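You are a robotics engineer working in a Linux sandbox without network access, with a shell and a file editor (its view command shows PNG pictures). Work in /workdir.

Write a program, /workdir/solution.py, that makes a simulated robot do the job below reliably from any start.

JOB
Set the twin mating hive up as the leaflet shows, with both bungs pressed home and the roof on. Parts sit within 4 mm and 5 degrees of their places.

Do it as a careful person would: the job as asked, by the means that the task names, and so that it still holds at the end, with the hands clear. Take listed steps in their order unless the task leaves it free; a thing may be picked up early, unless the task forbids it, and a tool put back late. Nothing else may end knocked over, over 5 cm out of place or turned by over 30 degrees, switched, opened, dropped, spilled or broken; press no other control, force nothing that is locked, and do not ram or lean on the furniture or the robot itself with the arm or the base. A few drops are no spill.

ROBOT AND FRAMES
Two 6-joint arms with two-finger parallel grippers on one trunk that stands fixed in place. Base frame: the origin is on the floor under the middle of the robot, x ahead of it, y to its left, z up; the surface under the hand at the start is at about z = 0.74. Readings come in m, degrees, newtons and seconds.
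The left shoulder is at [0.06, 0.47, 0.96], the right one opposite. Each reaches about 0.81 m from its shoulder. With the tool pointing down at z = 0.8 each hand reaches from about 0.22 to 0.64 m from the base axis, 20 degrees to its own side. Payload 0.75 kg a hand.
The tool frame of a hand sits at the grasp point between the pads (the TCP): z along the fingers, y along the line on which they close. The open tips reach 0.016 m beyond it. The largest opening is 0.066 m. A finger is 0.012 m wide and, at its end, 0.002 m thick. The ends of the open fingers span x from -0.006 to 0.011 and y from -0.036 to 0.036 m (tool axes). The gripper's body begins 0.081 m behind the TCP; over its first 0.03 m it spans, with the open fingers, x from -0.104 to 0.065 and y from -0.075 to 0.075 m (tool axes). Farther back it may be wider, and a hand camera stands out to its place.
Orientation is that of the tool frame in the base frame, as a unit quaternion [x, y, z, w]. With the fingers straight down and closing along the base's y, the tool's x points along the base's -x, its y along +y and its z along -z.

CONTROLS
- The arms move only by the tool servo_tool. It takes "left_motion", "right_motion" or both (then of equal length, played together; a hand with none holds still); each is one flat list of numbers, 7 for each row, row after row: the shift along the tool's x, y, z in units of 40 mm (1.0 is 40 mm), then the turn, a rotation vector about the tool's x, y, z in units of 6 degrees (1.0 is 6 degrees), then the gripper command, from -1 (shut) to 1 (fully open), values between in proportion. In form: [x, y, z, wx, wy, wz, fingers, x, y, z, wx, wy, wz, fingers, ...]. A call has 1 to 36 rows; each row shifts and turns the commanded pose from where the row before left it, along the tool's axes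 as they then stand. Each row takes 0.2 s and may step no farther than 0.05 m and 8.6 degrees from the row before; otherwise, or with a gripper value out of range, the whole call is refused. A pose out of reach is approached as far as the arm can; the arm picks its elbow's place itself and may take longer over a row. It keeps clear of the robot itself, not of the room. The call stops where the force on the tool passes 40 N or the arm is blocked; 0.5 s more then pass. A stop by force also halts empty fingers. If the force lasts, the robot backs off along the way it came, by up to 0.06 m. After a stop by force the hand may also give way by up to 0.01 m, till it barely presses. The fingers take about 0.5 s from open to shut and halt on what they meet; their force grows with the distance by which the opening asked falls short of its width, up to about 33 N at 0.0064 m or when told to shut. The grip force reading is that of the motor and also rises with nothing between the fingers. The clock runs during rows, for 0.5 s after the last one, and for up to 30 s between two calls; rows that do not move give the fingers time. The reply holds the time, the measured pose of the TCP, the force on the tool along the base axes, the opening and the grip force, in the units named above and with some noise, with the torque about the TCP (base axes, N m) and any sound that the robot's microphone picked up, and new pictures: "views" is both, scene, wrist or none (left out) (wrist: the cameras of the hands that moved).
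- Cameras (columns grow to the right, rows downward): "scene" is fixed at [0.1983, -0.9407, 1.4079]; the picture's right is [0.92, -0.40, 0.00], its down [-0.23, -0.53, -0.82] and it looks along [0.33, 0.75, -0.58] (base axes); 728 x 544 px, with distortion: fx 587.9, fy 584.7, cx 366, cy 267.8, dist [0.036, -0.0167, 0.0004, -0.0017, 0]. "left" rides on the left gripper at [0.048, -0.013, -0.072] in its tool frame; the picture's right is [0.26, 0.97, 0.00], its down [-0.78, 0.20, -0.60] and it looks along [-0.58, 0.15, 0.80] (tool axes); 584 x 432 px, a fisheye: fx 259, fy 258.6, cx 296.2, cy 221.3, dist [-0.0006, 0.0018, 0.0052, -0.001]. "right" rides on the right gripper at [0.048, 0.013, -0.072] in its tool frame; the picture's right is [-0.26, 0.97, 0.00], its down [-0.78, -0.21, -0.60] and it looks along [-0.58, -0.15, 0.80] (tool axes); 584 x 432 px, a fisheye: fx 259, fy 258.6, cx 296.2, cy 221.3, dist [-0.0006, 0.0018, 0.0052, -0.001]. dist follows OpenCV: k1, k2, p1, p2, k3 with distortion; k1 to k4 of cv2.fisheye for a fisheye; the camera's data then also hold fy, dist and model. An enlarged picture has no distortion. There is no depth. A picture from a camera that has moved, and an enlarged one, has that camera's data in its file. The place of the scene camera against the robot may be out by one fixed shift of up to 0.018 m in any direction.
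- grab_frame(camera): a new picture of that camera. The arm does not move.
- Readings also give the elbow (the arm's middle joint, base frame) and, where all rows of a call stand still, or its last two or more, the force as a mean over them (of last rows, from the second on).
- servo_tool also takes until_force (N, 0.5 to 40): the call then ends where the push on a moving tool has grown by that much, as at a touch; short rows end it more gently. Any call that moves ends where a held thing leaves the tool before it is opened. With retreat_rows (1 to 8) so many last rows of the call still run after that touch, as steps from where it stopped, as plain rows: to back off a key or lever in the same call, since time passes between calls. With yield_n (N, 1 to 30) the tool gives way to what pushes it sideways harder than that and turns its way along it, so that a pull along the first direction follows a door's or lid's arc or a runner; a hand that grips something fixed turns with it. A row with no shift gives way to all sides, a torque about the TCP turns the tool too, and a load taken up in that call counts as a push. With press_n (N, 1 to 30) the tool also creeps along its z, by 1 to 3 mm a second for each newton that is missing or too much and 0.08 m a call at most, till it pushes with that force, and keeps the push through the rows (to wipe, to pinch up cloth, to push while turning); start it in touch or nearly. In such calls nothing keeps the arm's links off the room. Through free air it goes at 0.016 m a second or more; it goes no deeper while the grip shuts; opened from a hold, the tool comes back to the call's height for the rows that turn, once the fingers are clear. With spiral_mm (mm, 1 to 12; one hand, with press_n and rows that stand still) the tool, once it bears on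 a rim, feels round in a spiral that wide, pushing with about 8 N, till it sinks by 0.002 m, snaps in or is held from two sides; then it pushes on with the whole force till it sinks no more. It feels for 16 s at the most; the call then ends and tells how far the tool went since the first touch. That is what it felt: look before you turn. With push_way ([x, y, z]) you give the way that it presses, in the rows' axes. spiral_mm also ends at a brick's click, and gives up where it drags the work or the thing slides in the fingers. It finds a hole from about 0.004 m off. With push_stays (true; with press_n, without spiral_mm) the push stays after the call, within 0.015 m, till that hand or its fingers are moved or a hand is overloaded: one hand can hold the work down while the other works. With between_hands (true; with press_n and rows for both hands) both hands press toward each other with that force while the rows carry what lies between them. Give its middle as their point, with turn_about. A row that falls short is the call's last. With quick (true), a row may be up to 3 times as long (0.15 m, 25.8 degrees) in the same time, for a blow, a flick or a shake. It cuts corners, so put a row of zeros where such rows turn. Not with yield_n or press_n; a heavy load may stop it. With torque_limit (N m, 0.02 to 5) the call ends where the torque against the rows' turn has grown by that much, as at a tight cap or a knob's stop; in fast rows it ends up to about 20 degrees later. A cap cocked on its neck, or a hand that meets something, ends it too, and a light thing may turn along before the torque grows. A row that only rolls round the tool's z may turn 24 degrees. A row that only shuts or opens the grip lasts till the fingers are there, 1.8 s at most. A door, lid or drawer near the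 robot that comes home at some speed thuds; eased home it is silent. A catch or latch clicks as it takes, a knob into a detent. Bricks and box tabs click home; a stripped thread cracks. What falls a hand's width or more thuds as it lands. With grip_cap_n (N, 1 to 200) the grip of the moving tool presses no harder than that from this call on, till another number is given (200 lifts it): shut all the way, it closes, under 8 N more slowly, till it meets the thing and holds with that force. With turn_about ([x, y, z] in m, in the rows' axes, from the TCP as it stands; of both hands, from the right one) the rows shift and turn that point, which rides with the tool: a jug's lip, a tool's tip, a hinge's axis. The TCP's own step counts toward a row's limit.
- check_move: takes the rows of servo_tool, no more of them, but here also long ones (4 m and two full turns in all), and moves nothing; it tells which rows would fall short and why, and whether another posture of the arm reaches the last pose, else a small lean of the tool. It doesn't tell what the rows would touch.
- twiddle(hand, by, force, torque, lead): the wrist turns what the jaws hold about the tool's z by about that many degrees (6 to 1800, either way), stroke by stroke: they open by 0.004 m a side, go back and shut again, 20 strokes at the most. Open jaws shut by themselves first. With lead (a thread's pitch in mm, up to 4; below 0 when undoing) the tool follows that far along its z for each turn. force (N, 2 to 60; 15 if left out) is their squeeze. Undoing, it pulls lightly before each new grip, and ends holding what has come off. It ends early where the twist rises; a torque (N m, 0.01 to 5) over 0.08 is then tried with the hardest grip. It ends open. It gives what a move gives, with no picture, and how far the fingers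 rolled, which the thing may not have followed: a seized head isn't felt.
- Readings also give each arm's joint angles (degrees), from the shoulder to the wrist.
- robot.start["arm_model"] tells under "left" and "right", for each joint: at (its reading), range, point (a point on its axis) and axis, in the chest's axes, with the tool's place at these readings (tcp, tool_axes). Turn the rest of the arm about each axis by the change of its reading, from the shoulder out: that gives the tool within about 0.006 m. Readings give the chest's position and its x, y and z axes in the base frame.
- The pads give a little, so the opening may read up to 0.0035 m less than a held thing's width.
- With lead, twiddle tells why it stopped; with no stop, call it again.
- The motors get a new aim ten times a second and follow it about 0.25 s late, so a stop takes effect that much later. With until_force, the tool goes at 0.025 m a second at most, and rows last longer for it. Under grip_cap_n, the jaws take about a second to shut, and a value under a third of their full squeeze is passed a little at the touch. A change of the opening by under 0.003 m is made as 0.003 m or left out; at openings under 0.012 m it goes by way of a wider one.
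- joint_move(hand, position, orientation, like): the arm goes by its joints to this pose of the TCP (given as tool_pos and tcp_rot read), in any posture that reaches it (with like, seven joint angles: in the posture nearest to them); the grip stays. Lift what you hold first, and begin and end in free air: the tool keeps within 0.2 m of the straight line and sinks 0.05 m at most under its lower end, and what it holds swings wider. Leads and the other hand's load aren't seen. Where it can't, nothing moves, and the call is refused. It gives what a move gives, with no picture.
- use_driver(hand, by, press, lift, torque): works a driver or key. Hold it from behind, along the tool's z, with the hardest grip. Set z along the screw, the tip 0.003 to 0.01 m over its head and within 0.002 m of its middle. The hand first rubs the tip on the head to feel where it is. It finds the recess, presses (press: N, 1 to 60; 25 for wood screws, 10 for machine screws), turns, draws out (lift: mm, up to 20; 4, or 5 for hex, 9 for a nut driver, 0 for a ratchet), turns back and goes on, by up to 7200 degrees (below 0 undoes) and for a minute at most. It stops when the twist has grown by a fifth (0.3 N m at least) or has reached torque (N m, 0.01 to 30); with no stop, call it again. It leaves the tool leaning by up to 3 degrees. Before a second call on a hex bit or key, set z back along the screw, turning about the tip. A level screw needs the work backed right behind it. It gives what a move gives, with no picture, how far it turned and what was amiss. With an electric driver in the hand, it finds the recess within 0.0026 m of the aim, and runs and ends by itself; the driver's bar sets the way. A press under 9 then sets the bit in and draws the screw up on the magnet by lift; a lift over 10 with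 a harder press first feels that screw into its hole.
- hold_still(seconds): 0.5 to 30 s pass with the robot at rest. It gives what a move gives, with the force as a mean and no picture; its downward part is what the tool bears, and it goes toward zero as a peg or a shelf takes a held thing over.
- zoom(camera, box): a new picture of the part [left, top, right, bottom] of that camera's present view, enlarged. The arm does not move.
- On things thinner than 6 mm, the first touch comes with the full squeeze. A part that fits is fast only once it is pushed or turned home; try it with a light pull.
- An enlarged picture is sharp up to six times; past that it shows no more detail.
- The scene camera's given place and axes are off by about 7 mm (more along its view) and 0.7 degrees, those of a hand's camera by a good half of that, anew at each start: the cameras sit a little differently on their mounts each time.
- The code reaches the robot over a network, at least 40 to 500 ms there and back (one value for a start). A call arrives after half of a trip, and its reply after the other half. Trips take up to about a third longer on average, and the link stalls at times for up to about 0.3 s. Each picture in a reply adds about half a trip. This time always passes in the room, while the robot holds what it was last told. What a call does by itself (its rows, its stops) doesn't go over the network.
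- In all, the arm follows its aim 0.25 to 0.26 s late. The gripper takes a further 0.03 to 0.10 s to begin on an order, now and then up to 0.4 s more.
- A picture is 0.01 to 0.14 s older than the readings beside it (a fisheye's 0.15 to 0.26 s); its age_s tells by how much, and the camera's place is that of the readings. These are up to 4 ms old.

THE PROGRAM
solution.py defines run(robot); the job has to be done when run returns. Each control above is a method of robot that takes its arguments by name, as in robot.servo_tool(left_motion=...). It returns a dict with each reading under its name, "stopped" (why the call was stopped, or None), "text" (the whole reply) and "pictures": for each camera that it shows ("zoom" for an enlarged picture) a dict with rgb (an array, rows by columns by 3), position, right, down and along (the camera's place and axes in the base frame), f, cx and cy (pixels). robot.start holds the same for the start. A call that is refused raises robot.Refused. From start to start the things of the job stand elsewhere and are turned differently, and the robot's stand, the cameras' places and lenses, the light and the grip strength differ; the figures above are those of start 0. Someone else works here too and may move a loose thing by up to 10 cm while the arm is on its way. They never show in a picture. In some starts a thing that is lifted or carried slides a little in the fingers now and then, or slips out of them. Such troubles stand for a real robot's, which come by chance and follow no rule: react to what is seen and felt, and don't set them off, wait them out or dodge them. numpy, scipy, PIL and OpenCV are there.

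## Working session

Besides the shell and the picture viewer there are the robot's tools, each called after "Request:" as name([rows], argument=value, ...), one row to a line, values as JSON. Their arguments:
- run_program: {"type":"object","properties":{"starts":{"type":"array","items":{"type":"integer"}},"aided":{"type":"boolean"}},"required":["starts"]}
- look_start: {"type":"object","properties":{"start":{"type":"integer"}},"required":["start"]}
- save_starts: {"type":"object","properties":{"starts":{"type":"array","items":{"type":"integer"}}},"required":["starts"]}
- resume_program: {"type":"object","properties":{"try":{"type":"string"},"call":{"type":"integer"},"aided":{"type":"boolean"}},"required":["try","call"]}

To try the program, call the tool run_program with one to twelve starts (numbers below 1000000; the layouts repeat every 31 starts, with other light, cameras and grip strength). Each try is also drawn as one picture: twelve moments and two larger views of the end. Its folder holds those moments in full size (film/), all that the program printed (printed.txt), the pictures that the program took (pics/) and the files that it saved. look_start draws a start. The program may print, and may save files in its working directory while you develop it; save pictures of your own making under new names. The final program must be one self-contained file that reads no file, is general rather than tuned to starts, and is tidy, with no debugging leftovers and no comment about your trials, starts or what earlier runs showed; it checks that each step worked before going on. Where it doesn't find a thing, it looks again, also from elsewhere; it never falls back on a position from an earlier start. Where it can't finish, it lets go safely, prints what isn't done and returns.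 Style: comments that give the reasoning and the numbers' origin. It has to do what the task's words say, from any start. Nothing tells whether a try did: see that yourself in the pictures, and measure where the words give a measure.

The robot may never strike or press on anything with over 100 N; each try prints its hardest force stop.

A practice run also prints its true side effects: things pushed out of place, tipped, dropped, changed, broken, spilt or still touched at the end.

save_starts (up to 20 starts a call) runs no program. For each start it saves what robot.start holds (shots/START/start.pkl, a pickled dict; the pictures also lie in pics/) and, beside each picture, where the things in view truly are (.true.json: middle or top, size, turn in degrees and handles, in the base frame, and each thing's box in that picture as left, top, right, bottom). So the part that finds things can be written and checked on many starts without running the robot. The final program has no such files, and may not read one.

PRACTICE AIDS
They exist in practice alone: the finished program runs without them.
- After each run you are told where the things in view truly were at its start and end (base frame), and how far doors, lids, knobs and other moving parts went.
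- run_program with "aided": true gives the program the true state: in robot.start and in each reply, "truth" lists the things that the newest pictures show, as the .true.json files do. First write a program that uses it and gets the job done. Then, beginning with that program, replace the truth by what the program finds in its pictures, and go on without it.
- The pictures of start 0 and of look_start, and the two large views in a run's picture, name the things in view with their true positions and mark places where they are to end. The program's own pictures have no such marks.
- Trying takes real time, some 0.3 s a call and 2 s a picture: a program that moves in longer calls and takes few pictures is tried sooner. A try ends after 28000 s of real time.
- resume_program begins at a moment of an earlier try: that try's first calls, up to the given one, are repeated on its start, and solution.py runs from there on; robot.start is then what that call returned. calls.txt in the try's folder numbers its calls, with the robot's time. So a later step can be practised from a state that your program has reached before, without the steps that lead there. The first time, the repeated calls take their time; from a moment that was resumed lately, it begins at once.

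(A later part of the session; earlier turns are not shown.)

```bash
cd /workdir && cat src/50_vision.py src/60_world.py
```

```text
# ---------------------------------------------------------------------------------------------
# Seeing.  A thing's edges are drawn into the picture where they are expected; along a line across
# each of them the program looks for the change of colour that the shapes predict there.
# ---------------------------------------------------------------------------------------------

# Each paint's mean brightness, red against green and yellow against blue, all as logarithms and
# relative to the bench: a camera's colour cast drops out of such differences.
TINTS = np.array([
    (0.00, 0.00, 0.00), (0.08, -0.37, -0.15), (0.38, -0.17, 0.05), (-0.20, -0.11, 0.02), (0.06, -0.085, 0.09),
    (-0.15, -0.14, 0.22), (0.30, -0.28, -0.19), (0.30, -0.13, 0.55), (0.25, -0.32, -0.26), (-0.05, -0.32, -0.15),
    (-0.40, -0.29, -0.23), (0.10, -0.29, -0.20), (-0.15, -0.60, -0.80)], np.float32)
TINT_AXES = np.array([(1 / 3, 1 / 3, 1 / 3), (1, -1, 0), (0.5, 0.5, -1)], np.float32)
NO_EDGE = np.log(0.1)       # one edge point in ten fails to show even where the pose is right


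class Picture:
    """An enlarged picture, which is a pinhole view with its camera's own axes."""

    def __init__(self, data, camera):
        self.camera, self.f = camera, data["f"]
        self.middle = np.array([data["cx"], data["cy"]]) - 0.5
        self.rgb = cv2.GaussianBlur(data["rgb"].astype(np.float32), (0, 0), 0.7)
        self.size = np.array(self.rgb.shape[1::-1])

    def project(self, points):
        return self.middle + self.f * points[..., :2] / np.maximum(points[..., 2:], 1e-3)

    def rays(self, pixels):
        return np.concatenate([(pixels - self.middle) / self.f, np.ones_like(pixels[..., :1])], -1)

    def inside(self, pixels, margin=3):
        return ((pixels > margin) & (pixels < self.size - 1 - margin)).all(-1)

    def colours(self, pixels):
        return cv2.remap(self.rgb, pixels.astype(np.float32), None, cv2.INTER_LINEAR, borderMode=cv2.BORDER_REPLICATE)


def tint(rgb):
    return np.log(rgb + 1) @ TINT_AXES.T


def bench_tint(picture, before):
    """The bench is the one big red surface: a mean shift from its last known tint finds it again."""
    tints = tint(picture.rgb[::6, ::6]).reshape(-1, 3)
    for window in (0.09, 0.06, 0.05):
        near = np.linalg.norm(tints[:, 1:] - before[1:], axis=1) < window
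        if near.mean() > 0.04:
            before = np.median(tints[near], axis=0)
    return before


def paint_labels(rgb, bench):
    """Each pixel's likeliest paint.  Every paint is tried at several brightnesses, for a bright one clips."""
    paints = np.repeat([BENCH, GREEN, WOOD, BROWN, CORK, WAX, WHITE, YELLOW, SLATE, DARK, BLUE], 5)
    lights = np.tile([-0.5, -0.25, 0, 0.25, 0.5], len(paints) // 5)
    logs = np.linalg.solve(TINT_AXES, (bench + TINTS[paints] + np.outer(lights, [1, 0, 0])).T).T
    means = tint(np.minimum(np.exp(logs), 254)) - bench
    # The stronger a hue, the more it varies.
    weights = (np.array([0.13, 0.025, 0.02]) + abs(TINTS[paints] - TINTS[OTHER]) * [0, 0.06, 0.12]) ** -2
    terms = np.c_[weights, -2 * weights * means, (weights * means ** 2).sum(1) + (lights / 0.25) ** 2].astype(np.float32)
    labels = np.zeros(rgb.shape[:2], np.uint8)
    for row, tints in enumerate(tint(rgb) - bench.astype(np.float32)):
        misfit = np.c_[tints ** 2, tints, np.ones(len(tints), np.float32)] @ terms.T
        labels[row] = np.where(misfit.min(1) < 25, paints[misfit.argmin(1)], OTHER)
    return labels


def trace(bodies, view, rays):
    """Depth, body (-1 for the bench), paint and normal where rays from a camera first hit."""
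    near = np.maximum(rays @ view[2, :3] / (TABLE_Z - view[2, 3]), 1e-3)
    body, normal = np.full(len(rays), -1), np.tile(UP, (len(rays), 1))
    spots = view[:2, 3] + rays @ view[:2, :3].T / near[:, None]
    paint = np.where(((spots > SURE_BENCH[0]) & (spots < SURE_BENCH[1])).all(1), BENCH, OTHER)
    directions = unit(rays)
    for index, (shape, M) in enumerate(bodies):
        back = inverse(M) @ view
        centre = (shape.centre - back[:3, 3]) @ back[:3, :3]
        beyond = centre @ centre - shape.radius ** 2
        close = np.flatnonzero(directions @ centre > (np.sqrt(beyond) if beyond > 0 else -np.inf))
        if len(close):
            hit, face = shape.cast(back[:3, 3], rays[close] @ back[:3, :3].T)
            first = hit > near[close]
            close, face = close[first], face[first]
            near[close], body[close], paint[close] = hit[first], index, shape.paints[face]
            normal[close] = shape.normals[face] @ M[:3, :3].T
    return 1 / near, body, paint, normal


def density(x, sigma):
    return np.exp(-0.5 * ((x / sigma) ** 2).sum(-1)) / np.prod(np.sqrt(2 * np.pi) * sigma, axis=-1)


class Outline:
    """The visible edge points of a shape that lies at `seen` in the camera's frame."""

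    def __init__(self, picture, shape, seen, view, others, most=450):
        self.picture, self.seen = picture, seen
        points, tangents = apply(seen, shape.points), shape.tangents @ seen[:3, :3].T
        pixels = picture.project(points)
        along = picture.project(points + tangents * MM) - pixels
        # A point every three pixels is enough, and fewer where the thing fills the picture.
        rank = shape.ranks * 3 / np.clip(np.linalg.norm(along, axis=1), 1e-6, 3)
        keep = np.flatnonzero(picture.inside(pixels, 5) & (points[:, 2] > 0.015) & (rank < 1))
        keep = keep[np.argsort(rank[keep])[:5 * most]]
        bodies = [(shape, view @ seen)] + others
        across = unit(along[:, ::-1] * [-1, 1])
        depth = np.maximum(*(trace(bodies, view, picture.rays(pixels[keep] + side * 0.02 * across[keep]))[0]
                             for side in (-1, 1)))
        keep = keep[depth > points[keep, 2] - 0.4 * MM][:2 * most]
        (depth_a, body_a, paint_a, normal_a), (depth_b, body_b, paint_b, normal_b) = (
            trace(bodies, view, picture.rays(pixels[keep] + side * 1.5 * across[keep])) for side in (-1, 1))
        own_depth, slack = points[keep, 2], 2 * MM + 8 * points[keep, 2] / picture.f
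        shows = (paint_a != paint_b) | ((normal_a * normal_b).sum(1) < 0.8) | (abs(depth_a - depth_b) > slack)
        covered = ((body_a != 0) & (depth_a < own_depth - slack)) | ((body_b != 0) & (depth_b < own_depth - slack))
        good = np.flatnonzero(shows & ~covered)[:most]
        keep = keep[good]
        self.paints = np.stack([paint_a[good], paint_b[good]], 1)
        self.pixels, self.across, self.count = pixels[keep], across[keep], len(keep)
        self.pixel_size = points[keep, 2] / picture.f
        # How far each point moves across its edge for a small motion of the thing.
        pull = np.c_[self.across, -(self.across * picture.rays(self.pixels)[:, :2]).sum(1)] / self.pixel_size[:, None]
        pull = pull @ seen[:3, :3]
        self.points = shape.points[keep]
        self.slopes = np.c_[pull, np.cross(self.points, pull)]

    def search(self, reach, kept=6):
        """Finds the likeliest edges on each line: their offsets, and the log odds that they are the thing's."""
        steps = np.arange(-reach - 3, reach + 4.0)
        line = self.pixels[:, None] + self.across[:, None] * steps[:, None]
        beside = 1.5 * self.across[:, None, ::-1] * [-1, 1]
        rgb = sum(self.picture.colours(line + side * beside) for side in (-1, 0, 1)) / 3
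        strength = np.linalg.norm(rgb[:, 3:-1] - rgb[:, 1:-3], axis=2)
        before, at, after = strength[:, :-2], strength[:, 1:-1], strength[:, 2:]
        rows, columns = np.nonzero((at > before) & (at >= after) & (at > 2) & self.picture.inside(line[:, 3:-3]))
        before, at, after = before[rows, columns], at[rows, columns], after[rows, columns]
        change = tint(rgb[rows, columns + 5]) - tint(rgb[rows, columns + 1])
        expected = (TINTS[self.paints[:, 1]] - TINTS[self.paints[:, 0]])[rows]
        # Shading changes brightness much and hue little; so near an edge, blur leaves about 0.7 of a contrast.
        sigma = np.array([0.35, 0.018, 0.025]) + abs(expected) * [0, 0.25, 0.25] + abs(change[:, :1]) * [0.2, 0.04, 0.07]
        sigma[np.maximum(rgb[rows, columns + 5], rgb[rows, columns + 1]).max(1) > 240] += 0, 0.05, 0.07     # clipped
        sigma[(self.paints == OTHER).any(1)[rows]] = 0.4, 0.2, 0.2
        clutter = 0.6 * density(change, np.array([0.04, 0.012, 0.016])) + 0.4 * density(change, np.array([0.35, 0.12, 0.12]))
        odds, offsets = np.full((2, self.count, 2 * reach + 1), NO_EDGE)
        odds[rows, columns] = np.minimum(np.log(0.1 + density(change - 0.7 * expected, sigma) / (clutter + 0.05)), 3)
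        offsets[rows, columns] = columns - reach + 0.5 * (before - after) / (before - 2 * at + after)
        best = np.argsort(-odds, axis=1)[:, :kept]
        self.offsets, self.odds = np.take_along_axis(offsets, best, 1), np.take_along_axis(odds, best, 1)

    def nearest(self, moves, blur):
        """For points moved across their edges (lines by cases): each one's score and edge."""
        scores = self.odds[:, None] - 0.5 * ((self.offsets[:, None] - moves[..., None]) / blur) ** 2
        return np.maximum(scores.max(2), NO_EDGE), np.take_along_axis(self.offsets, scores.argmax(2), 1)

    def share(self):
        """The weight of one point: neighbours on an edge err together, so they count as fewer."""
        return min(0.25, 40 / self.count)

    def climb(self, root, start, tries, rng):
        """The best pose within a prior, from many first guesses at once.

        Poses are in the prior's own units: root turns them into motions.  The outline was drawn at
        start.  Edges attract from far at first and from ever nearer later.
        """
        slopes = self.slopes @ root
        width = np.sqrt((slopes ** 2).sum(1).mean() + ((slopes @ start) ** 2).mean())
        reach = int(np.clip(3 * width + 2, 4, 130))
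        self.search(reach, 4 + reach // 10)
        guesses = np.vstack([start, rng.normal(size=(tries, 6)) * 1.2])
        products = (slopes[:, :, None] * slopes[:, None]).reshape(-1, 36)
        lines, grid = np.arange(self.count)[:, None], np.arange(-reach, reach + 1.0)
        for blur in np.geomspace(max(width / 5, 1), max(width / 25, 0.6), 4):
            table, targets = self.nearest(np.tile(grid, (self.count, 1)), blur)
            for _ in range(3):
                cells = np.clip(np.rint(slopes @ (guesses - start).T).astype(int) + reach, 0, 2 * reach)
                scores = table[lines, cells]
                weights = (1 - np.exp(NO_EDGE - scores)).T * self.share() / blur ** 2
                total = self.share() * scores.sum(0) - 0.5 * (guesses ** 2).sum(1)
                pulls = (weights * (targets[lines, cells].T + slopes @ start)) @ slopes
                guesses = np.linalg.solve((weights @ products).reshape(-1, 6, 6) + np.eye(6), pulls[..., None])[..., 0]
            guesses = guesses[np.argsort(-total)[:max(len(guesses) // 2, 1)]]
        return guesses[0], np.sqrt(((slopes @ (guesses[0] - start)) ** 2).mean())


class Match:
    """Where a thing is in a picture, given where it was expected (a pose and its covariance)."""

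    def __init__(self, picture, shape, seen, cov, view, others, rng, rounds=4, tries=120):
        values, vectors = np.linalg.eigh(cov)
        root = vectors * np.sqrt(np.maximum(values, 1e-14))
        self.seen, self.count, self.support, self.score = seen, 0, 0.0, -np.inf
        self.picture, self.shape, self.view, self.others = picture, shape, view, others
        guess = np.zeros(6)
        for _ in range(rounds):
            outline = Outline(picture, shape, seen @ motion(root @ guess), view, others, 300)
            if outline.count < 12:
                return
            guess, moved = outline.climb(root, guess, tries, rng)
            if moved < 2:
                break
        outline = Outline(picture, shape, seen @ motion(root @ guess), view, others)
        if outline.count < 12:
            return
        outline.search(5, 3)
        slopes, start = outline.slopes @ root, guess
        for blur in (1.0, 0.7, 0.5, 0.5, 0.4, 0.4):
            # The shapes are true to about 0.15 mm, which shows in the closest pictures.
            noise = np.hypot(blur, 0.15 * MM / outline.pixel_size)
            scores, targets = (a[:, 0] for a in outline.nearest((slopes @ (guess - start))[:, None], noise[:, None, None]))
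            weights = (1 - np.exp(NO_EDGE - scores)) * outline.share() / noise ** 2
            guess = np.linalg.solve(slopes.T * weights @ slopes + np.eye(6), (weights * (targets + slopes @ start)) @ slopes)
        # A point supports the pose if its edge lies within what the picture and the shapes can tell.
        leeway = np.hypot(0.5, 0.4 * MM / outline.pixel_size)[:, None, None]
        scores = outline.nearest((slopes @ (guess - start))[:, None], leeway)[0][:, 0]
        self.outline, self.scores = outline, scores
        self.seen, self.count, self.support = outline.seen @ motion(root @ (guess - start)), outline.count, np.mean(scores > -0.5)
        self.score, self.surprise = scores.mean(), np.linalg.norm(guess)
        # What the edges alone say, without the expectation.
        information = outline.slopes.T * weights @ outline.slopes + np.linalg.inv(spread(200, 200))
        self.noise = np.linalg.inv(information)
        self.measured = outline.seen, self.noise @ ((weights * targets) @ outline.slopes)

    def fill(self, colours, bench):
        """The share of the thing's visible face that shows one of its colours."""
        pixels = self.picture.project(apply(self.seen, self.shape.corners))
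        low, high = np.clip([pixels.min(0), pixels.max(0)], 0, self.picture.size - 1)
        grid = np.stack(np.meshgrid(*np.linspace(low, high, 24).T), -1).reshape(-1, 2)
        bodies = [(self.shape, self.view @ self.seen)] + self.others
        grid = grid[trace(bodies, self.view, self.picture.rays(grid))[1] == 0]
        return np.isin(paint_labels(self.picture.colours(grid[None]), bench), colours).mean() if len(grid) else 0.0


# ---------------------------------------------------------------------------------------------
# The world as the program knows it: the robot's readings, the belief, and looking at things.
# ---------------------------------------------------------------------------------------------

# A hand truly lies off its reading by the joints' zero errors, a shift of the arm's foot, a shift
# of the fingers and some sag.  These constants are learnt while looking; here are their spreads.
ARM_CONSTANTS = np.r_[np.array([1.3, 0.8, 1.0, 2.5, 1.3, 1.5]) * DEG, [3.5 * MM] * 3, [0.4 * DEG] * 3,
                      [1.5 * MM] * 3, [0.7 * DEG] * 3]
ARM_REST = spread(0.9, 0.25)        # what the constants leave unexplained; it changes with the posture
READING_NOISE = spread(0.15, 0.06)
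BENCH_GRID = np.stack(np.meshgrid(np.arange(0.15, 1.05, 0.01), np.arange(-0.9, 0.85, 0.01), TABLE_Z, indexing="ij"), -1)[:, :, 0]


def arm_error(angles, hand):
    """How the arm's constants move the tool, in its own axes."""
    J, frames = jacobian(angles, hand), links(angles, hand)
    # Gravity bends the elbow and the wrist as the lever of the hand's weight about each of them.
    levers = [np.cross(frames[6][:3, 3] - frames[j][:3, 3], -UP) @ frames[j][:3, JOINT_AXES[j]] / length
              for j, length in ((2, 0.5), (3, 0.2), (4, 0.2))]
    return np.hstack([J, adjoint(inverse(frames[6]) @ pose(p=shoulder(hand))), np.eye(6)[:, :3], J[:, 2:5] * levers])


def camera_pose(data):
    axes = np.array([data["right"], data["down"], data["along"]]).T
    return pose(Rotation.from_matrix(axes).as_matrix(), data["position"])


def kind_of(name):
    return name.rstrip(" 0123456789")


class Arm:
    """One arm's latest readings."""

    def __init__(self, hand, reply):
        self.hand = hand
        self.note(reply)

    def note(self, reply):
        self.read = pose(Rotation.from_quat(reply[f"{self.hand}_tcp_rot"]).as_matrix(), reply[f"{self.hand}_tool_pos"])
        self.angles = solve(self.read, self.hand)
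        self.opening = reply[f"{self.hand}_grip_width"]
        self.force = np.array(reply[f"{self.hand}_wrist_force"])


class World(Belief):
    def __init__(self, robot):
        super().__init__()
        self.robot, self.rng = robot, np.random.default_rng(0)
        self.shapes, self.robot_shapes = make_shapes(), make_robot_shapes()
        self.things, self.bench_seen = [], np.zeros(BENCH_GRID.shape[:2], bool)
        self.bench = {camera: np.array([4.7, 0.31, 0.27]) for camera in robot.start["pictures"]}
        self.lenses = {camera: (data["f"], np.array([data["cx"], data["cy"]]), np.array(data["rgb"].shape[1::-1]))
                       for camera, data in robot.start["pictures"].items()}
        # The cameras' spreads are those that the robot's description gives.
        self.add("scene camera", None, camera_pose(robot.start["pictures"]["scene"]), spread([9, 9, 12], 0.6))
        self.arms = {hand: Arm(hand, robot.start) for hand in HANDS}
        for hand, arm in self.arms.items():
            self.add(f"{hand} constants", None, np.zeros(len(ARM_CONSTANTS)), np.diag(ARM_CONSTANTS ** 2))
            self.add(hand, None, arm.read, np.zeros((6, 6)))
            self.follow(hand, arm.read, arm.angles, 0)
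            mount = inverse(arm.read) @ camera_pose(robot.start["pictures"][hand])
            self.add(f"{hand} camera", hand, mount, spread([2.8, 2.8, 3.8], 0.3))
            self.set_fingers(hand)

    def follow(self, hand, read_before, angles_before, kept):
        """Moves a hand's node to its new reading; only the share `kept` of its unexplained error stays."""
        arm, node, constants = self.arms[hand], self.nodes[hand], self.nodes[f"{hand} constants"]
        change = arm_error(arm.angles, hand) - kept * arm_error(angles_before, hand)
        node.local = arm.read @ motion(kept * difference(read_before, node.local) + change @ constants.local)
        H = np.zeros((6, len(self.cov)))
        H[:, node.index], H[:, constants.index] = kept * np.eye(6), change
        self.carry(hand, H)
        self.loosen(hand, (1 - kept ** 2) * ARM_REST + READING_NOISE)

    def set_fingers(self, hand):
        for side in (-1, 1):
            self.add(f"{hand} finger {side + 1}", hand, shift(y=side * self.arms[hand].opening / 2),
                     spread([0.1, 0.2, 0.1], 0.1), self.robot_shapes[side])

    def note(self, reply):
        """Takes in the readings of a reply."""
        for hand, arm in self.arms.items():
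            read, angles = arm.read, arm.angles
            arm.note(reply)
            if not np.array_equal(read, arm.read):
                self.follow(hand, read, angles, np.exp(-np.linalg.norm(arm.angles - angles) / (50 * DEG)))
            self.set_fingers(hand)

    def reading_for(self, hand, tool):
        """What the hand has to read for it to truly lie at a pose."""
        arm, constants = self.arms[hand], self.nodes[f"{hand} constants"].local
        error = difference(arm.read, self.pose(hand))
        angles = solve(tool @ inverse(motion(error)), hand)
        error += (arm_error(angles, hand) - arm_error(arm.angles, hand)) @ constants
        return tool @ inverse(motion(error))

    def bodies(self, without=None):
        """Everything that can hide something in a picture."""
        found = [(node.shape, self.pose(name)) for name, node in self.nodes.items() if node.shape and name != without]
        for hand, arm in self.arms.items():
            frames = links(arm.angles, hand)
            found += [(self.robot_shapes["palm"], self.pose(hand)), (self.robot_shapes["forearm"], frames[3]),
                      (self.robot_shapes["upper arm"], frames[1])]
        return found

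    def bench_span(self, *more):
        """The corners of the rectangle round all that was seen of the bench."""
        spots = np.vstack([BENCH_GRID[self.bench_seen][:, :2], *more])
        return np.array([spots.min(0), spots.max(0)])

    def corners(self, *names):
        return np.vstack([apply(self.pose(name), self.nodes[name].shape.corners) for name in names])

    def shoot(self, camera, points=None, margin=0.015):
        """An enlarged picture that holds these points, or the whole view."""
        f, middle, size = self.lenses[camera]
        low, high = (np.zeros(2), size) if camera == "scene" else (middle - 0.72 * f, middle + 0.72 * f)
        if points is not None:
            seen = apply(inverse(self.pose(f"{camera} camera")), points)
            off_axis = np.linalg.norm(seen[:, :2], axis=1, keepdims=True)
            angle = np.arctan2(off_axis, seen[:, 2:])
            # The scene camera is nearly a pinhole; a fisheye's radius grows with the angle itself.
            pixels = middle + f * unit(seen[:, :2]) * (np.tan(np.minimum(angle, 1.3)) if camera == "scene"
                                                       else np.minimum(angle, 0.75))
            room = f * margin / np.median(np.linalg.norm(seen, axis=1))
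            low, high = pixels.min(0) - room, pixels.max(0) + room
            half = np.minimum(np.maximum((high - low) / 2, size / 12), size / 2)     # sharp up to six times
            centre = np.clip((low + high) / 2, half, size - half)
            low, high = centre - half, centre + half
        box = [int(value) for value in np.rint(np.r_[low, high])]
        picture = Picture(self.robot.zoom(camera=camera, box=box)["pictures"]["zoom"], camera)
        self.bench[camera] = bench_tint(picture, self.bench[camera])
        return picture

    def match(self, picture, name, extra=0):
        seen, H = self.relative(name, f"{picture.camera} camera")
        return Match(picture, self.nodes[name].shape, seen, H @ self.cov @ H.T + extra,
                     self.pose(f"{picture.camera} camera"), self.bodies(name), self.rng)

    def absorb(self, name, match, roughness=0):
        """A match is never better than a quarter of a pixel, nor than the shapes themselves."""
        seen, H = self.relative(name, f"{match.picture.camera} camera")
        blur = np.hypot(0.1 * MM, 0.25 * np.median(match.outline.pixel_size))
        surprise = difference(seen, match.measured[0]) + match.measured[1]
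        noise = match.noise + spread(blur / MM, 0.1) + roughness
        # A measurement far off all expectation is more likely a little wrong than the belief is.
        oddness = surprise @ np.linalg.solve(H @ self.cov @ H.T + noise, surprise)
        self.update(H, surprise, noise * max(1, oddness / 15) ** 2)
```

```bash
cd /workdir && cat src/62_search.py src/64_looking.py
```

```text
# ---------------------------------------------------------------------------------------------
# Finding a thing whose place is unknown: poses are proposed where its colours show and no known
# thing explains them, and the best few are put to the test of the edges.
# ---------------------------------------------------------------------------------------------

# The labels that a kind's pixels mostly get, and those that they may get, lit or in shade.
MAIN_COLOURS = {"hive": (GREEN,), "roof": (SLATE,), "leaflet": (WHITE,), "flask": (BLUE,), "cover": (WOOD,),
                "feeder": (WHITE,), "slide": (YELLOW,), "bung": (CORK,), "frame": (WOOD, WAX), "full rack": (WOOD, WAX),
                **dict.fromkeys(("divider", "standing divider", "rack", "divider stand", "slide stand"), (BROWN, CORK))}
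COLOURS = {kind: main + {"hive": (WOOD, BROWN), "roof": (GREEN, WOOD, BROWN, CORK, WHITE), "flask": (DARK,),
                         "leaflet": (SLATE, GREEN, WOOD, DARK), "feeder": (SLATE, DARK), "slide": (WAX,), "bung": (BROWN,),
                         "cover": (BROWN, CORK)}.get(kind, (WOOD, BROWN, CORK) + (YELLOW,) * (WAX in main))
           for kind, main in MAIN_COLOURS.items()}
EXPLAINED = BLUE + 1


def level_spread(M, along_mm, up_mm, tip_deg, yaw_deg):
    """A covariance in a thing's own axes from spreads along and across the bench."""
    R = np.kron(np.eye(2), M[:3, :3])
    return R.T @ spread([along_mm, along_mm, up_mm], [tip_deg, tip_deg, yaw_deg]) @ R


class Search:
    """Looks through one picture for things that the world does not hold yet."""

    def __init__(self, world, picture):
        self.world, self.picture = world, picture
        self.labels = paint_labels(cv2.GaussianBlur(picture.rgb, (0, 0), 0.8), world.bench[picture.camera])

    def map_bench(self):
        """Notes where on the bench's plane its colour shows."""
        view = self.world.pose(f"{self.picture.camera} camera")
        seen = apply(inverse(view), BENCH_GRID.reshape(-1, 3))
        pixels = self.picture.project(seen)
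        shown = np.flatnonzero(self.picture.inside(pixels) & (seen[:, 2] > 0.05))
        bare = cv2.medianBlur((self.labels == BENCH).astype(np.uint8), 5)[tuple(np.rint(pixels[shown]).astype(int).T[::-1])]
        found = np.zeros(BENCH_GRID.shape[:2], np.uint8)
        found.flat[shown] = bare
        self.world.bench_seen |= cv2.morphologyEx(found, cv2.MORPH_OPEN, np.ones((3, 3), np.uint8)) > 0

    def unexplained(self, view):
        labels = self.labels.copy()
        for name in self.world.things:
            seen = inverse(view) @ self.world.pose(name)
            mask = np.zeros(labels.shape, np.uint8)
            for corners, _ in self.world.nodes[name].shape.pieces:
                points = apply(seen, corners * MM)
                if points[:, 2].min() > 0.02:
                    cv2.fillConvexPoly(mask, cv2.convexHull(np.rint(self.picture.project(points)).astype(np.int32)), 1)
            mask = cv2.dilate(mask, np.ones((5, 5), np.uint8))
            labels[(mask > 0) & np.isin(labels, COLOURS[kind_of(name)])] = EXPLAINED
        return np.pad(labels, 1, constant_values=EXPLAINED)

    def propose(self, kind, tumbled, count):
        """Poses at which the thing's silhouette is filled with its colours and ringed by others."""
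        picture, rng, shape = self.picture, self.world.rng, self.world.shapes[kind]
        view = self.world.pose(f"{picture.camera} camera")
        labels = self.unexplained(view)
        low, high = self.world.bench_span(SURE_BENCH) + (shape.high - shape.low).min() / 3 * np.array([[1], [-1]])
        inner_score, outer_score = np.full(EXPLAINED + 1, -1.0), np.full(EXPLAINED + 1, 0.3)
        inner_score[[DARK, EXPLAINED]], outer_score[[BENCH, DARK, EXPLAINED]] = -0.1, (0.6, 0.1, 0.2)
        main, inner = list(MAIN_COLOURS[kind]), shape.samples
        inner_score[list(COLOURS[kind])], outer_score[main] = 0.6, -0.6
        inner_score[main] = 1
        angles = np.arange(12) * np.pi / 6
        ways = np.stack([np.cos(angles), np.sin(angles)], 1)

        def label_at(pixels):
            x, y = np.clip(np.rint(pixels).astype(int) + 1, 0, picture.size + 1).T
            return labels[y, x].T

        def rate(poses):
            seen = inverse(view) @ poses
            hull = picture.project(apply(seen, shape.hull))
            rim = np.take_along_axis(hull, (hull @ ways.T).argmax(1)[..., None], 1)
            step = (2 + 0.004 * picture.f / np.maximum(seen[:, 2, 3], 0.03))[:, None, None]
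            ring = np.concatenate([rim + step * ways, (rim + np.roll(rim, 1, 1) + step * (ways + np.roll(ways, 1, 0))) / 2], 1)
            spots = apply(poses, shape.centre[None])[:, 0, :2]
            off_bench = np.maximum(np.maximum(low - spots, spots - high), 0).sum(1)
            return (inner_score[label_at(picture.project(apply(seen, inner)))].mean(1) + outer_score[label_at(ring)].mean(1)
                    - 20 * off_bench)

        def rested(R, lift):
            return TABLE_Z + lift - (R[:, 2] @ shape.hull.T).min(1)

        patches = cv2.erode(np.isin(labels, main).astype(np.uint8), np.ones((2, 2), np.uint8))
        rows, columns = np.nonzero(patches)
        if not len(rows):
            return []
        # Small patches get more than their share of seeds, so that a big one cannot crowd them out.
        crowd = cv2.blur(patches.astype(np.float32), (41, 41))[rows, columns] ** -0.7
        tries = 12000
        seeds = rng.choice(len(rows), tries, p=crowd / crowd.sum())
        rays = picture.rays(np.stack([columns[seeds], rows[seeds]], 1) - 1.0) @ view[:3, :3].T
        yaws = rng.uniform(-np.pi, np.pi, tries) / (8 if kind == "leaflet" else 1)      # the leaflet faces its reader
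        R, lift = turn(2, yaws), np.zeros(tries)
        if tumbled:
            # Half of the seeds lie flat on the bench; the others lean or lie on something.
            R, half = R @ shape.rests[rng.choice(len(shape.rests), tries, p=shape.rest_odds)], tries // 2
            R[:half] = Rotation.from_rotvec(rng.normal(size=(half, 3)) * 0.3).as_matrix() @ R[:half]
            lift[:half] = tumbled * rng.uniform(0, 1, half) ** 2
        spot = (R @ inner[rng.choice(len(inner), tries), :, None])[..., 0]
        place = view[:3, 3] + rays * ((rested(R, lift) + spot[:, 2] - view[2, 3]) / rays[:, 2])[:, None] - spot
        good = (rays[:, 2] < 0) & ((place[:, :2] > low - shape.radius) & (place[:, :2] < high + shape.radius)).all(1)
        poses, lift = pose(R, place)[good], lift[good]
        if not len(poses):
            return []
        rating = rate(poses)
        # The best seeds go on, but only so many from one place.
        best, taken = [], collections.Counter()
        for i in np.argsort(-rating)[:3000]:
            cell = tuple(poses[i, :2, 3] // shape.radius)
            taken[cell] += 1
            if taken[cell] <= (60 if tumbled else 12) and len(best) < 200:
                best.append(i)
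        poses, lift, rating = poses[best], lift[best], rating[best]
        for scale in np.geomspace(1, 0.15, 40):
            turns = rng.normal(size=(len(poses), 3)) * scale * [0.3 * bool(tumbled), 0.3 * bool(tumbled), 0.3 - shape.radius * 0.8]
            R = Rotation.from_rotvec(turns).as_matrix() @ poses[:, :3, :3]
            place = apply(poses, shape.centre) - R @ shape.centre + rng.normal(size=(len(poses), 3)) * scale * shape.radius / 7
            place[:, 2] = rested(R, lift)
            trial = rate(pose(R, place))
            poses[trial > rating], rating = pose(R, place)[trial > rating], np.maximum(trial, rating)
        chosen = []
        for i in np.argsort(-rating):
            if rating[i] > max(0.3, rating.max() - 0.45) and len(chosen) < count and all(
                    not self.alike(kind, poses[i], other) for other in chosen):
                chosen.append(poses[i])
        return chosen

    def alike(self, kind, A, B):
        centre = self.world.shapes[kind].centre
        if np.linalg.norm(apply(A, centre) - apply(B, centre)) > 0.008 + self.world.shapes[kind].radius / 10:
            return False
        if kind in ("bung", "flask"):
            return A[:3, 2] @ B[:3, 2] > 0.95
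        angle = gap(A, B)[1] if kind in ("hive", "slide", "leaflet") else min(gap(A, B)[1], gap(A @ HALF_TURN, B)[1])
        return angle < 18 * DEG

    def find(self, kind, tumbled=0.0, hints=()):
        """The best matches, best first.  tumbled: it may lie any way up, and up to so high over the bench."""
        world, camera = self.world, f"{self.picture.camera} camera"
        guesses = [*hints, *self.propose(kind, tumbled, 16 if tumbled else 8)]
        if kind == "hive":
            guesses += [M @ HALF_TURN for M in guesses[:2]]
        view, others, matches = world.pose(camera), world.bodies(), []
        for M in guesses:
            # Along the bench the guess itself is the doubt; in height and tilt the camera's is, too.
            H = adjoint(inverse(M)) @ world.slope(camera)
            reach = 3 + 35 * world.shapes[kind].radius
            cov = level_spread(M, reach, *((3 + tumbled / MM / 2, 12, 12) if tumbled else (0.2, 0.1, 7)))
            upright = level_spread(M, 0, 1 / MM, 1 / DEG, 0)
            match = Match(self.picture, world.shapes[kind], inverse(view) @ M, cov + upright @ H @ world.cov @ H.T @ upright,
                          view, others, world.rng, tries=40)
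            if match.count >= 20:
                match.found, match.filled = view @ match.seen, match.fill(COLOURS[kind], world.bench[self.picture.camera])
                match.merit = match.score - 3 / np.sqrt(match.count) + 2 * (match.filled - 1)
                matches.append(match)
        return sorted(matches, key=lambda match: -match.merit)


# ---------------------------------------------------------------------------------------------
# Looking: keeping track of the known things, and finding the missing ones.
# ---------------------------------------------------------------------------------------------

# Large things come first, so that they explain their pixels and hide what lies behind them.
INVENTORY = ("roof", "hive", "full rack", "cover 1", "cover 2", "leaflet", "flask", "feeder 1", "feeder 2",
             "standing divider", "slide stand", "slide 1", "slide 2", "bung 1", "bung 2")
ROUGH = ("leaflet", "flask")                    # mere obstacles, with shapes true to some millimetres only
FIXTURES = ROUGH + ("rack", "divider stand", "slide stand")
# The share of edge points that show: over 0.45 where a thing is, under 0.35 at chance likenesses.
SURE, DOUBTFUL = 0.42, 0.25
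LEVEL_PLAY, FREE_PLAY = spread([4, 4, 0], [0, 0, 3]), spread(3, 3)


class Looker(World):
    def put(self, name, M, cov, play):
        """play: how the thing may have moved between two looks."""
        self.add(name, None, M, cov, self.shapes[kind_of(name)])
        self.nodes[name].play = play
        self.things.append(name)

    def forget(self, name):
        self.things.remove(name)
        self.nodes[name].shape = None

    def enter(self, name, match, tumbled):
        """Takes a thing that was found into the belief."""
        M = match.found
        if tumbled:
            self.put(name, M, spread(50, 20), FREE_PLAY)
        else:
            self.put(name, standing(M[0, 3], M[1, 3], TABLE_Z, yaw_of(M)), spread([50, 50, 0.3], [0.1, 0.1, 20]), LEVEL_PLAY)
        self.absorb(name, match, spread(8, 1.5) * (name in ROUGH))
        for number, (kind, place) in enumerate(GROUPS.get(name, ())):
            part = f"frame {number}" if kind == "frame" else kind
            self.put(part, np.eye(4), spread([1.5, 1, 0.3], [0.5, 0.3, 0.7]) * bool(number), FREE_PLAY if number else LEVEL_PLAY)
            self.nodes[part].parent, self.nodes[part].local = name, pose(p=np.array(place) * MM)
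            self.attach(part, None)
        if name in GROUPS:
            self.forget(name)

    def discover(self, camera, names, tumbled=0.0):
        """Looks for things in a camera's whole view and confirms each in an enlarged picture."""
        whole = Search(self, self.shoot(camera))
        self.see_fingers(whole.picture)
        whole.map_bench()
        for name in names:
            kind, tried = kind_of(name), []
            loose = max(tumbled, 0.02 * (kind == "slide"))
            shape = self.shapes[kind]
            for guess in whole.find(kind, loose):
                middle = apply(guess.found, shape.centre)
                if (guess.support < DOUBTFUL or guess.filled < 0.4 or len(tried) == 3
                        or any(np.linalg.norm(middle - other) < shape.radius / 2 for other in tried)):
                    continue
                tried.append(middle)
                close = self.shoot(camera, apply(guess.found, shape.corners), 0.02)
                matches = Search(self, close).find(kind, loose, [guess.found])
                if matches and matches[0].filled > 0.55 and matches[0].support > (DOUBTFUL if name in ROUGH else SURE):
                    self.enter(name, matches[0], loose)
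                    break

    def see_fingers(self, picture):
        """The fingers' outlines tell how the camera sits on its hand."""
        for name in (f"{picture.camera} finger 0", f"{picture.camera} finger 2"):
            if name in self.nodes:
                match = self.match(picture, name)
                if match.count >= 30 and match.support > 0.6:
                    self.absorb(name, match, spread(0.2, 0.3))

    def track(self, picture, name):
        """True if the thing shows near its believed pose, False if it is gone, None if the picture cannot tell."""
        play = self.nodes[name].play
        match = self.match(picture, name)
        if match.count < 25:
            return None
        moved = False
        if match.support < 0.85:
            other = self.match(picture, name, play)
            moved = other.count > 0.7 * match.count and other.score > match.score + 0.25
            match = other if moved else match
        filled = match.fill(COLOURS[kind_of(name)], self.bench[picture.camera])
        if match.support < SURE or filled < 0.4:
            return False if match.count > 60 and (match.support < DOUBTFUL or filled < 0.4) else None
        if moved:
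            self.loosen(name, 4 * play)
        self.absorb(name, match)
        return True

    def look(self, camera, names, points=None):
        """One picture of some points, or of the whole view; tells for each thing what track does."""
        picture = self.shoot(camera, points)
        self.see_fingers(picture)
        return {name: self.track(picture, name) for name in names}
```

```bash
cd /workdir && cat src/70_motion.py; cat solution.py; cat dev/hooks.py; cat build.py
```

```text
# ---------------------------------------------------------------------------------------------
# Moving.  The joints stick: each one follows only once its command has crossed a band of friction.
# The program keeps count of where in that band each command stands and crosses it when a joint
# has to turn round; what is left it takes out by the readings.
# ---------------------------------------------------------------------------------------------

FRICTION = np.radians([0.12, 0.66, 0.18, 0.1, 0.12, 0.1])       # half of each band, a little under its measure
SAG = np.radians([0, 0.55, 0, 0, 0, 0])                         # reading less command in the band's middle
SMALLEST_STEP = np.radians([0.03, 0.06, 0.08, 0.3, 0.3, 0.3])     # the wrist's joints move in jerks of this size
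FAST, SLOW, CREEP = 0.03, 0.012, 0.004                          # metres in one row of 0.2 s
DRAWN_IN = np.radians([0, -20, 110, 0, 70, 0])


class Trouble(Exception):
    """A step did not go as planned."""


class Mover(Looker):
    def __init__(self, robot):
        super().__init__(robot)
        for arm in self.arms.values():
            arm.command, arm.slack, arm.fingers, arm.load = arm.read, np.zeros(6), 1.0, None
            arm.resting = self.resting_posture(arm.hand)

    # ---- room for the hands ----

    def hand_probes(self, opening):
        """The margin grows away from the fingertips, as the hand's turn is less sure than their place."""
        parts = self.robot_shapes
        points = np.vstack([parts[side].probes + [0, side * opening / 2, 0] for side in (-1, 1)]
                           + [parts["palm"].probes, parts["camera"].probes])
        return np.c_[points, 0.03 * np.linalg.norm(points - PINCH, axis=1)]

    def load_probes(self, name, held):
        points = apply(held, self.nodes[name].shape.probes)
        return np.c_[points, np.zeros(len(points))]

    def obstacles(self, *without):
        loads = [arm.load for arm in self.arms.values()]
        return [(self.nodes[name].shape, self.pose(name)) for name in self.things if name not in (*without, *loads)]

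    def hand_bodies(self, tool, opening):
        parts = self.robot_shapes
        return ([(parts[side], tool @ shift(y=side * opening / 2)) for side in (-1, 1)]
                + [(parts["palm"], tool), (parts["camera"], tool)])

    def arm_bodies(self, hand):
        arm = self.arms[hand]
        found = self.hand_bodies(self.pose(hand), arm.opening) + [(self.robot_shapes["forearm"], links(arm.angles, hand)[3])]
        return found + ([(self.nodes[arm.load].shape, self.pose(arm.load))] if arm.load else [])

    # ---- single calls ----

    def anchor(self, hand):
        """The robot does not tell its command, and a sum of rows drifts; in free air the readings give it."""
        arm = self.arms[hand]
        arm.command = forward(arm.angles - SAG + arm.slack, hand)

    def send(self, hand, commands, fingers=None, **options):
        """Plays commanded poses; two still rows at the end let the arm come to rest before a picture."""
        arm = self.arms[hand]
        commands = np.concatenate([[arm.command], commands, [commands[-1]] * 2])
        steps = difference(commands[:-1], commands[1:]) / np.repeat([40 * MM, 6 * DEG], 3)
        fingers = np.broadcast_to(arm.fingers if fingers is None else fingers, len(steps))
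        rows, arm.fingers = np.c_[steps, fingers], fingers[-1]
        for first in range(0, len(rows), 36):
            part = rows[first:first + 36]
            reply = self.robot.servo_tool(**{f"{hand}_motion": part.ravel().tolist()}, **options)
            self.note(reply)
            arm.command = commands[first + len(part)]
            short = [key for key in reply if "out of reach" in key]
            if reply["stopped"] or short:
                self.anchor(hand)
                raise Trouble(f"the {hand} arm stopped: {reply['stopped'] or reply[short[0]]}")
        return reply

    def play(self, hand, path, pace, afresh=False):
        """Leads the readings along a path of joint angles, starting and ending softly.

        afresh: the command's lead over the readings, as left by pressing on something, is given up.
        """
        arm = self.arms[hand]
        path = np.vstack([arm.angles, path])
        tools = forward(path, hand)
        distances, angles = gap(tools[:-1], tools[1:])
        turning = np.maximum(angles, abs(np.diff(path, axis=0)).max(1)) / (5 * DEG * np.sqrt(pace / FAST))
        rows = np.r_[0, np.cumsum(np.maximum(distances / pace, turning) + 1e-9)]
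        speeds = np.arange(1.0, np.ceil(rows[-1] + min(rows[-1], 2)) + 1)
        speeds = np.minimum(np.minimum(speeds, speeds[::-1]), 3)
        done = np.cumsum(speeds) / speeds.sum()
        wanted = np.stack([np.interp(done * rows[-1], rows, joint) for joint in path.T], 1)
        lead = solve(arm.command, hand) - arm.angles - arm.slack
        commands, before = [], arm.angles
        for share, angles in zip(done, wanted):
            arm.slack = np.clip(arm.slack + 2 * FRICTION * (angles - before) / SMALLEST_STEP, -FRICTION, FRICTION)
            commands.append(angles + arm.slack + lead - afresh * share * (lead + SAG))
            before = angles
        self.send(hand, forward(np.array(commands), hand))

    def set_opening(self, hand, opening):
        self.send(hand, [self.arms[hand].command], np.clip(2 * opening / FULL_OPENING - 1, -1, 1))

    # ---- short, exact moves ----

    def glide(self, hand, tool, pace=SLOW, point=PINCH):
        """Takes the hand to a true pose, with a point of it going straight."""
        arm = self.arms[hand]
        goal = self.reading_for(hand, tool)
        change = solve(goal, hand) - arm.angles
        if (change + arm.angles < LOWEST - 8 * DEG).any() or (change + arm.angles > HIGHEST + 8 * DEG).any():
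            raise Trouble(f"the {hand} arm cannot reach that far")
        # Wrist joints with less than a jerk to go stay put; the big joints bring the point to its place.
        change[3:][abs(change[3:]) < SMALLEST_STEP[3:]] = 0
        about = pose(p=point)
        for _ in range(2):
            angles = arm.angles + change
            slope = adjoint(inverse(about))[:3] @ jacobian(angles, hand)[:, :3]
            change[:3] += np.linalg.solve(slope, difference(forward(angles, hand) @ about, goal @ about)[:3])
        goal = forward(arm.angles + change, hand)
        count = 2 + int(gap(arm.read, goal)[0] / 0.02 + gap(arm.read, goal)[1] / (10 * DEG))
        path = solve(blend(arm.read @ about, goal @ about, np.linspace(0, 1, count)[1:]) @ inverse(about), hand)
        self.play(hand, path, pace)

    def miss(self, hand, tool, point=PINCH):
        about = pose(p=point)
        return gap(self.pose(hand) @ about, tool @ about)

    def settle(self, hand, tool, within, pace=SLOW, point=PINCH, tries=6):
        """Glides to a pose and corrects until the point is within a distance of its place."""
        for _ in range(tries):
            distance, angle = self.miss(hand, tool, point)
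            if distance < within and angle < 0.9 * DEG + within / 0.25:
                return True
            self.glide(hand, tool, pace, point)
        return self.miss(hand, tool, point)[0] < within

    # ---- long moves ----

    def ways(self, hand, start, end):
        """Joint paths between two postures, the plainest first."""
        count = 4 + int(abs(end - start).max() / (4 * DEG))
        shares = np.linspace(0, 1, count)[:, None]
        straight = start + (end - start) * shares
        # With the arm's own turn taken out, the hand can turn about one axis: a load then stays level.
        first, last = (turn(2, -angles[0]) @ forward(angles, hand)[:3, :3] for angles in (start, end))
        spin = Rotation.from_matrix(last @ first.T).as_rotvec()
        wrists = links(straight, hand)[4][:, :3, 3]
        for lift in (0, 0.04, 0.08, 0.14):
            raised = wrists + lift * np.minimum(4 * np.minimum(shares, 1 - shares), 1) * UP
            turns = [turn(2, straight[:, 0]) @ Rotation.from_rotvec(shares * vector).as_matrix() @ first
                     for vector in (spin, spin - 2 * np.pi * unit(spin))]
            for R in turns + [forward(straight, hand)[:, :3, :3]]:
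                path = solve(pose(R, raised) @ shift(z=HAND_LENGTH), hand)
                if (abs(np.diff(path, axis=0)).max() < 25 * DEG and (path > LOWEST - 8 * DEG).all()
                        and (path < HIGHEST + 8 * DEG).all()):
                    yield path
            if not lift:
                yield straight

    def route(self, hand, start, end):
        """A path that is as clear of everything as its two ends allow, or None."""
        arm = self.arms[hand]
        probes = self.hand_probes(arm.opening)
        if arm.load:
            probes = np.vstack([probes, self.load_probes(arm.load, self.nodes[arm.load].local)])
        obstacles = self.obstacles() + self.arm_bodies(OTHER_HAND[hand])
        error = inverse(arm.read) @ self.pose(hand)
        for path in self.ways(hand, start, end):
            tools = forward(path, hand) @ error
            room = clearance(tools, probes, obstacles)
            from_ends = [np.linalg.norm(tools[:, :3, 3] - tools[i, :3, 3], axis=1) / 6 + room[i] - 3 * MM for i in (0, -1)]
            if (room > np.minimum(np.minimum(*from_ends), 0.018)).all():
                return path
        return None

    def travel(self, hand, tool):
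        """Takes the hand, and what it holds, through free air to a true pose."""
        start, end = self.arms[hand].angles, solve(self.reading_for(hand, tool), hand)
        path = self.route(hand, start, end)
        # Otherwise the arm draws in and rises, swings, and reaches out again.
        for height in (0.5, 1.0):
            if path is None:
                drawn = [np.r_[angles[0], angles[1:3] + height * (DRAWN_IN - angles)[1:3], angles[3:]] for angles in (start, end)]
                legs = [self.route(hand, a, b) for a, b in itertools.pairwise([start, *drawn, end])]
                path = np.vstack(legs) if all(leg is not None for leg in legs) else None
        if path is None:
            raise Trouble(f"the {hand} arm finds no free way")
        self.play(hand, path, FAST, afresh=True)
        self.anchor(hand)

    def resting_posture(self, hand):
        """The arm turned outwards, so that it hides as little of the bench from the scene camera as it can."""
        view, parts = self.pose("scene camera"), self.robot_shapes
        spots = np.stack(np.meshgrid(np.linspace(0.24, 0.8, 20), np.linspace(-0.7, 0.6, 40), TABLE_Z), -1).reshape(-1, 3)
        rays = apply(inverse(view), spots)

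        def hidden(angles):
            frames = links(angles, hand)
            bodies = [(parts["upper arm"], frames[1]), (parts["forearm"], frames[3])] + self.hand_bodies(frames[6], FULL_OPENING)
            return np.sum(trace(bodies, view, rays)[1] >= 0) + 3 * abs(angles[0])

        return min((np.radians([-SIDE[hand] * waist, lean, elbow, 0, 60, 0]) for waist in (45, 70, 90, 110, 125)
                    for lean, elbow in ((-20, 110), (15, 90), (-45, 135))), key=hidden)

    def rest(self, hand):
        arm = self.arms[hand]
        if abs(arm.angles - arm.resting).max() > 12 * DEG:
            self.travel(hand, forward(arm.resting, hand))

    def view_from(self, hand, target, distance, preferred=None):
        """A free hand pose whose camera looks at a point, near the preferred direction if there is one."""
        count, rng = 1500, self.rng
        R = (turn(2, rng.uniform(-np.pi, np.pi, count)) @ turn(0, np.pi + rng.uniform(0.1, 1.0, count))
             @ turn(2, rng.uniform(-np.pi, np.pi, count)))
        cameras = pose(R, target - distance * R[:, :, 2])
        tools = cameras @ inverse(self.nodes[f"{hand} camera"].local)
        angles = solve(tools, hand)
        cost = strain(angles) + 0.3 * abs(angles[:, [3, 5]]).sum(1) - 4 * R[:, :, 2] @ unit(-UP if preferred is None else preferred)
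        best = np.argsort(cost)[:60]
        room = clearance(tools[best], self.hand_probes(self.arms[hand].opening), self.obstacles())
        best = best[(room > 0.02) & np.isfinite(cost[best])]
        return tools[best[0]] if len(best) else None
import os;os.environ['OMP_NUM_THREADS']='1'
import sys;sys.path.insert(0,'/workdir/dev')
from sol import *
from hooks import *
def run(robot):
    install();main(Recorder(robot))
def main(robot):
    w=Mover(robot);t=time.time()
    for h in HANDS:w.rest(h)
    log('rested',time.time()-t)
    w.discover('scene',INVENTORY)
    log('discovered',time.time()-t)
    for h in HANDS:
        for x,y in((.45,.35),(.5,.08)):
            T=w.view_from(h,np.array([x,-y*SIDE[h],.76]),.36,[.6,.2*SIDE[h],-1]);w.travel(h,T)
            w.look(h,[n for n in w.things if n not in ROUGH])
        w.rest(h)
    w.look('scene',[n for n in w.things if n not in ROUGH])
    robot.truth=robot.start['truth']+robot.truth
    log('missing',[n for n in INVENTORY if n not in w.nodes],time.time()-t)
    for n in w.things:log('=',n,truth_error(w,n))
"""dev: recording robot and replay"""
import pickle,time,numpy as np,cv2,os
class Recorder:
    def __init__(s,robot):
        s._r=robot;s.Refused=robot.Refused;s.start=robot.start;s.n=0;s.f=open('calls.pkl','wb');s.last=robot.start;s.truth=robot.start.get('truth')
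        s._dump(('start',{},robot.start))
    def _dump(s,rec):
        m,k,r=rec;r=dict(r)
        if r.get('pictures'):r['pictures']={c:{**p,'rgb':cv2.imencode('.png',p['rgb'],[cv2.IMWRITE_PNG_COMPRESSION,1])[1]} for c,p in r['pictures'].items()}
        pickle.dump((m,k,r),s.f);s.f.flush()
    def __getattr__(s,m):
        def call(**k):
            r=getattr(s._r,m)(**k);s.n+=1;s._dump((m,k,r));s.last=r
            if r.get('truth'):s.truth=r['truth']
            return r
        return call
def records(run):
    f=open(f'/workdir/runs/{run}/calls.pkl','rb');out=[]
    while True:
        try:out.append(pickle.load(f))
        except (EOFError,pickle.UnpicklingError):return out
def decode(r):
    r=dict(r)
    if r.get('pictures'):r['pictures']={c:{**p,'rgb':cv2.imdecode(p['rgb'],1)} for c,p in r['pictures'].items()}
    return r
class End(BaseException):pass
class Replay:
    class Refused(Exception):pass
    def __init__(s,run,stop=None):
        s.recs=records(run);s.start=s.last=decode(s.recs[0][2]);s.n=0;s.stop=stop;s.truth=s.start.get('truth')
    def __getattr__(s,m):
        def call(**k):
            if s.n+1>=len(s.recs) or s.n==s.stop:raise End('end')
            name,kk,r=s.recs[s.n+1]
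            if name!=m or kk.get('camera')!=k.get('camera'):raise End(f'diverged at {s.n+1}: {name} vs {m}')
            s.n+=1;s.last=decode(r)
            if r.get('truth'):s.truth=r['truth']
            return s.last
        return call

# ---- logging
import sol
LOG=[None]
def log(*a):
    if LOG[0] is None:LOG[0]=open('log.txt','w')
    print(*a,file=LOG[0],flush=True)
def f1(v,n=1):return '('+' '.join(f'%.{n}f'%x for x in np.ravel(v))+')'
def show(M):
    r=sol.Rotation.from_matrix(M[:3,:3]).as_euler('ZYX',degrees=True);return f1(M[:3,3]*1000)+f1(r)
def wrap_method(cls,name,after):
    f=getattr(cls,name)
    def g(self,*a,**k):
        r=f(self,*a,**k);after(self,r,*a,**k);return r
    setattr(cls,name,g)
def truth_error(w,name):
    """believed minus true centre (mm) and yaw"""
    NM={'hive':'twin mating hive','divider':'divider','frame':'mini frame','feeder':'mini feeder','cover':'inner cover','roof':'mating hive roof','slide':'queen guard slide','bung':'cork bung'}
    k=sol.kind_of(name);T=[t for t in getattr(w.robot,'truth',None) or [] if t['name']==NM.get(k)]
    if not T:return ''
    M=w.pose(name);c=sol.apply(M,w.shapes[k].centre);t=min(T,key=lambda t:np.linalg.norm(c-t['centre']))
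    y=np.degrees(sol.yaw_of(M))-t['yaw'];y=(y+180)%360-180 if k in('hive','slide') else (y+90)%180-90
    return 'err'+f1((c-t['centre'])*1000,0)+('' if k=='bung' else ' yaw%.0f'%y)+' tilt%.0f/%d'%(np.degrees(np.arccos(min(1,M[2,2]))),t['tilt'])
def install():
    def found(s,r,kind,*a,**k):log(f'   find #{s.world.robot.n} {s.picture.camera} f{s.picture.f:.0f} {kind}:',*['[s%.2f f%.2f m%.2f n%d %s]'%(m.support,m.filled,m.merit,m.count,f1(m.found[:2,3]*1000,0)) for m in r[:3]])
    wrap_method(sol.Search,'find',found)
    def entered(s,r,name,*a):log(f' enter {name}',show(s.pose(name)),truth_error(s,name))
    wrap_method(sol.Looker,'enter',entered)
    def matched(s,r,pic,name,extra=0):s.__dict__.setdefault('_m',[]).append(r);s._m=s._m[-3:]
    wrap_method(sol.World,'match',matched)
    f=sol.Looker.track
    def track(s,pic,name):
        s._m=[];cam=pic.camera+' camera';A=s.relative(name,cam)[0];r=f(s,pic,name)
        if s._m[0].count>=25:
            d=sol.difference(A,s.relative(name,cam)[0])
            log(f'   track #{s.robot.n} {pic.camera} {name} {r}',*['s%.2f/%.2f n%d'%(m.support,m.score,m.count) for m in s._m],'d',f1(d[:3]*1000),f1(np.degrees(d[3:])))
        return r
    sol.Looker.track=track
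import glob,sys
src=''.join(open(f).read() for f in sorted(glob.glob('/workdir/src/*.py')))
open('/workdir/dev/sol.py','w').write(src)
if len(sys.argv)>1 and sys.argv[1]=='final': open('/workdir/solution.py','w').write(src)
```

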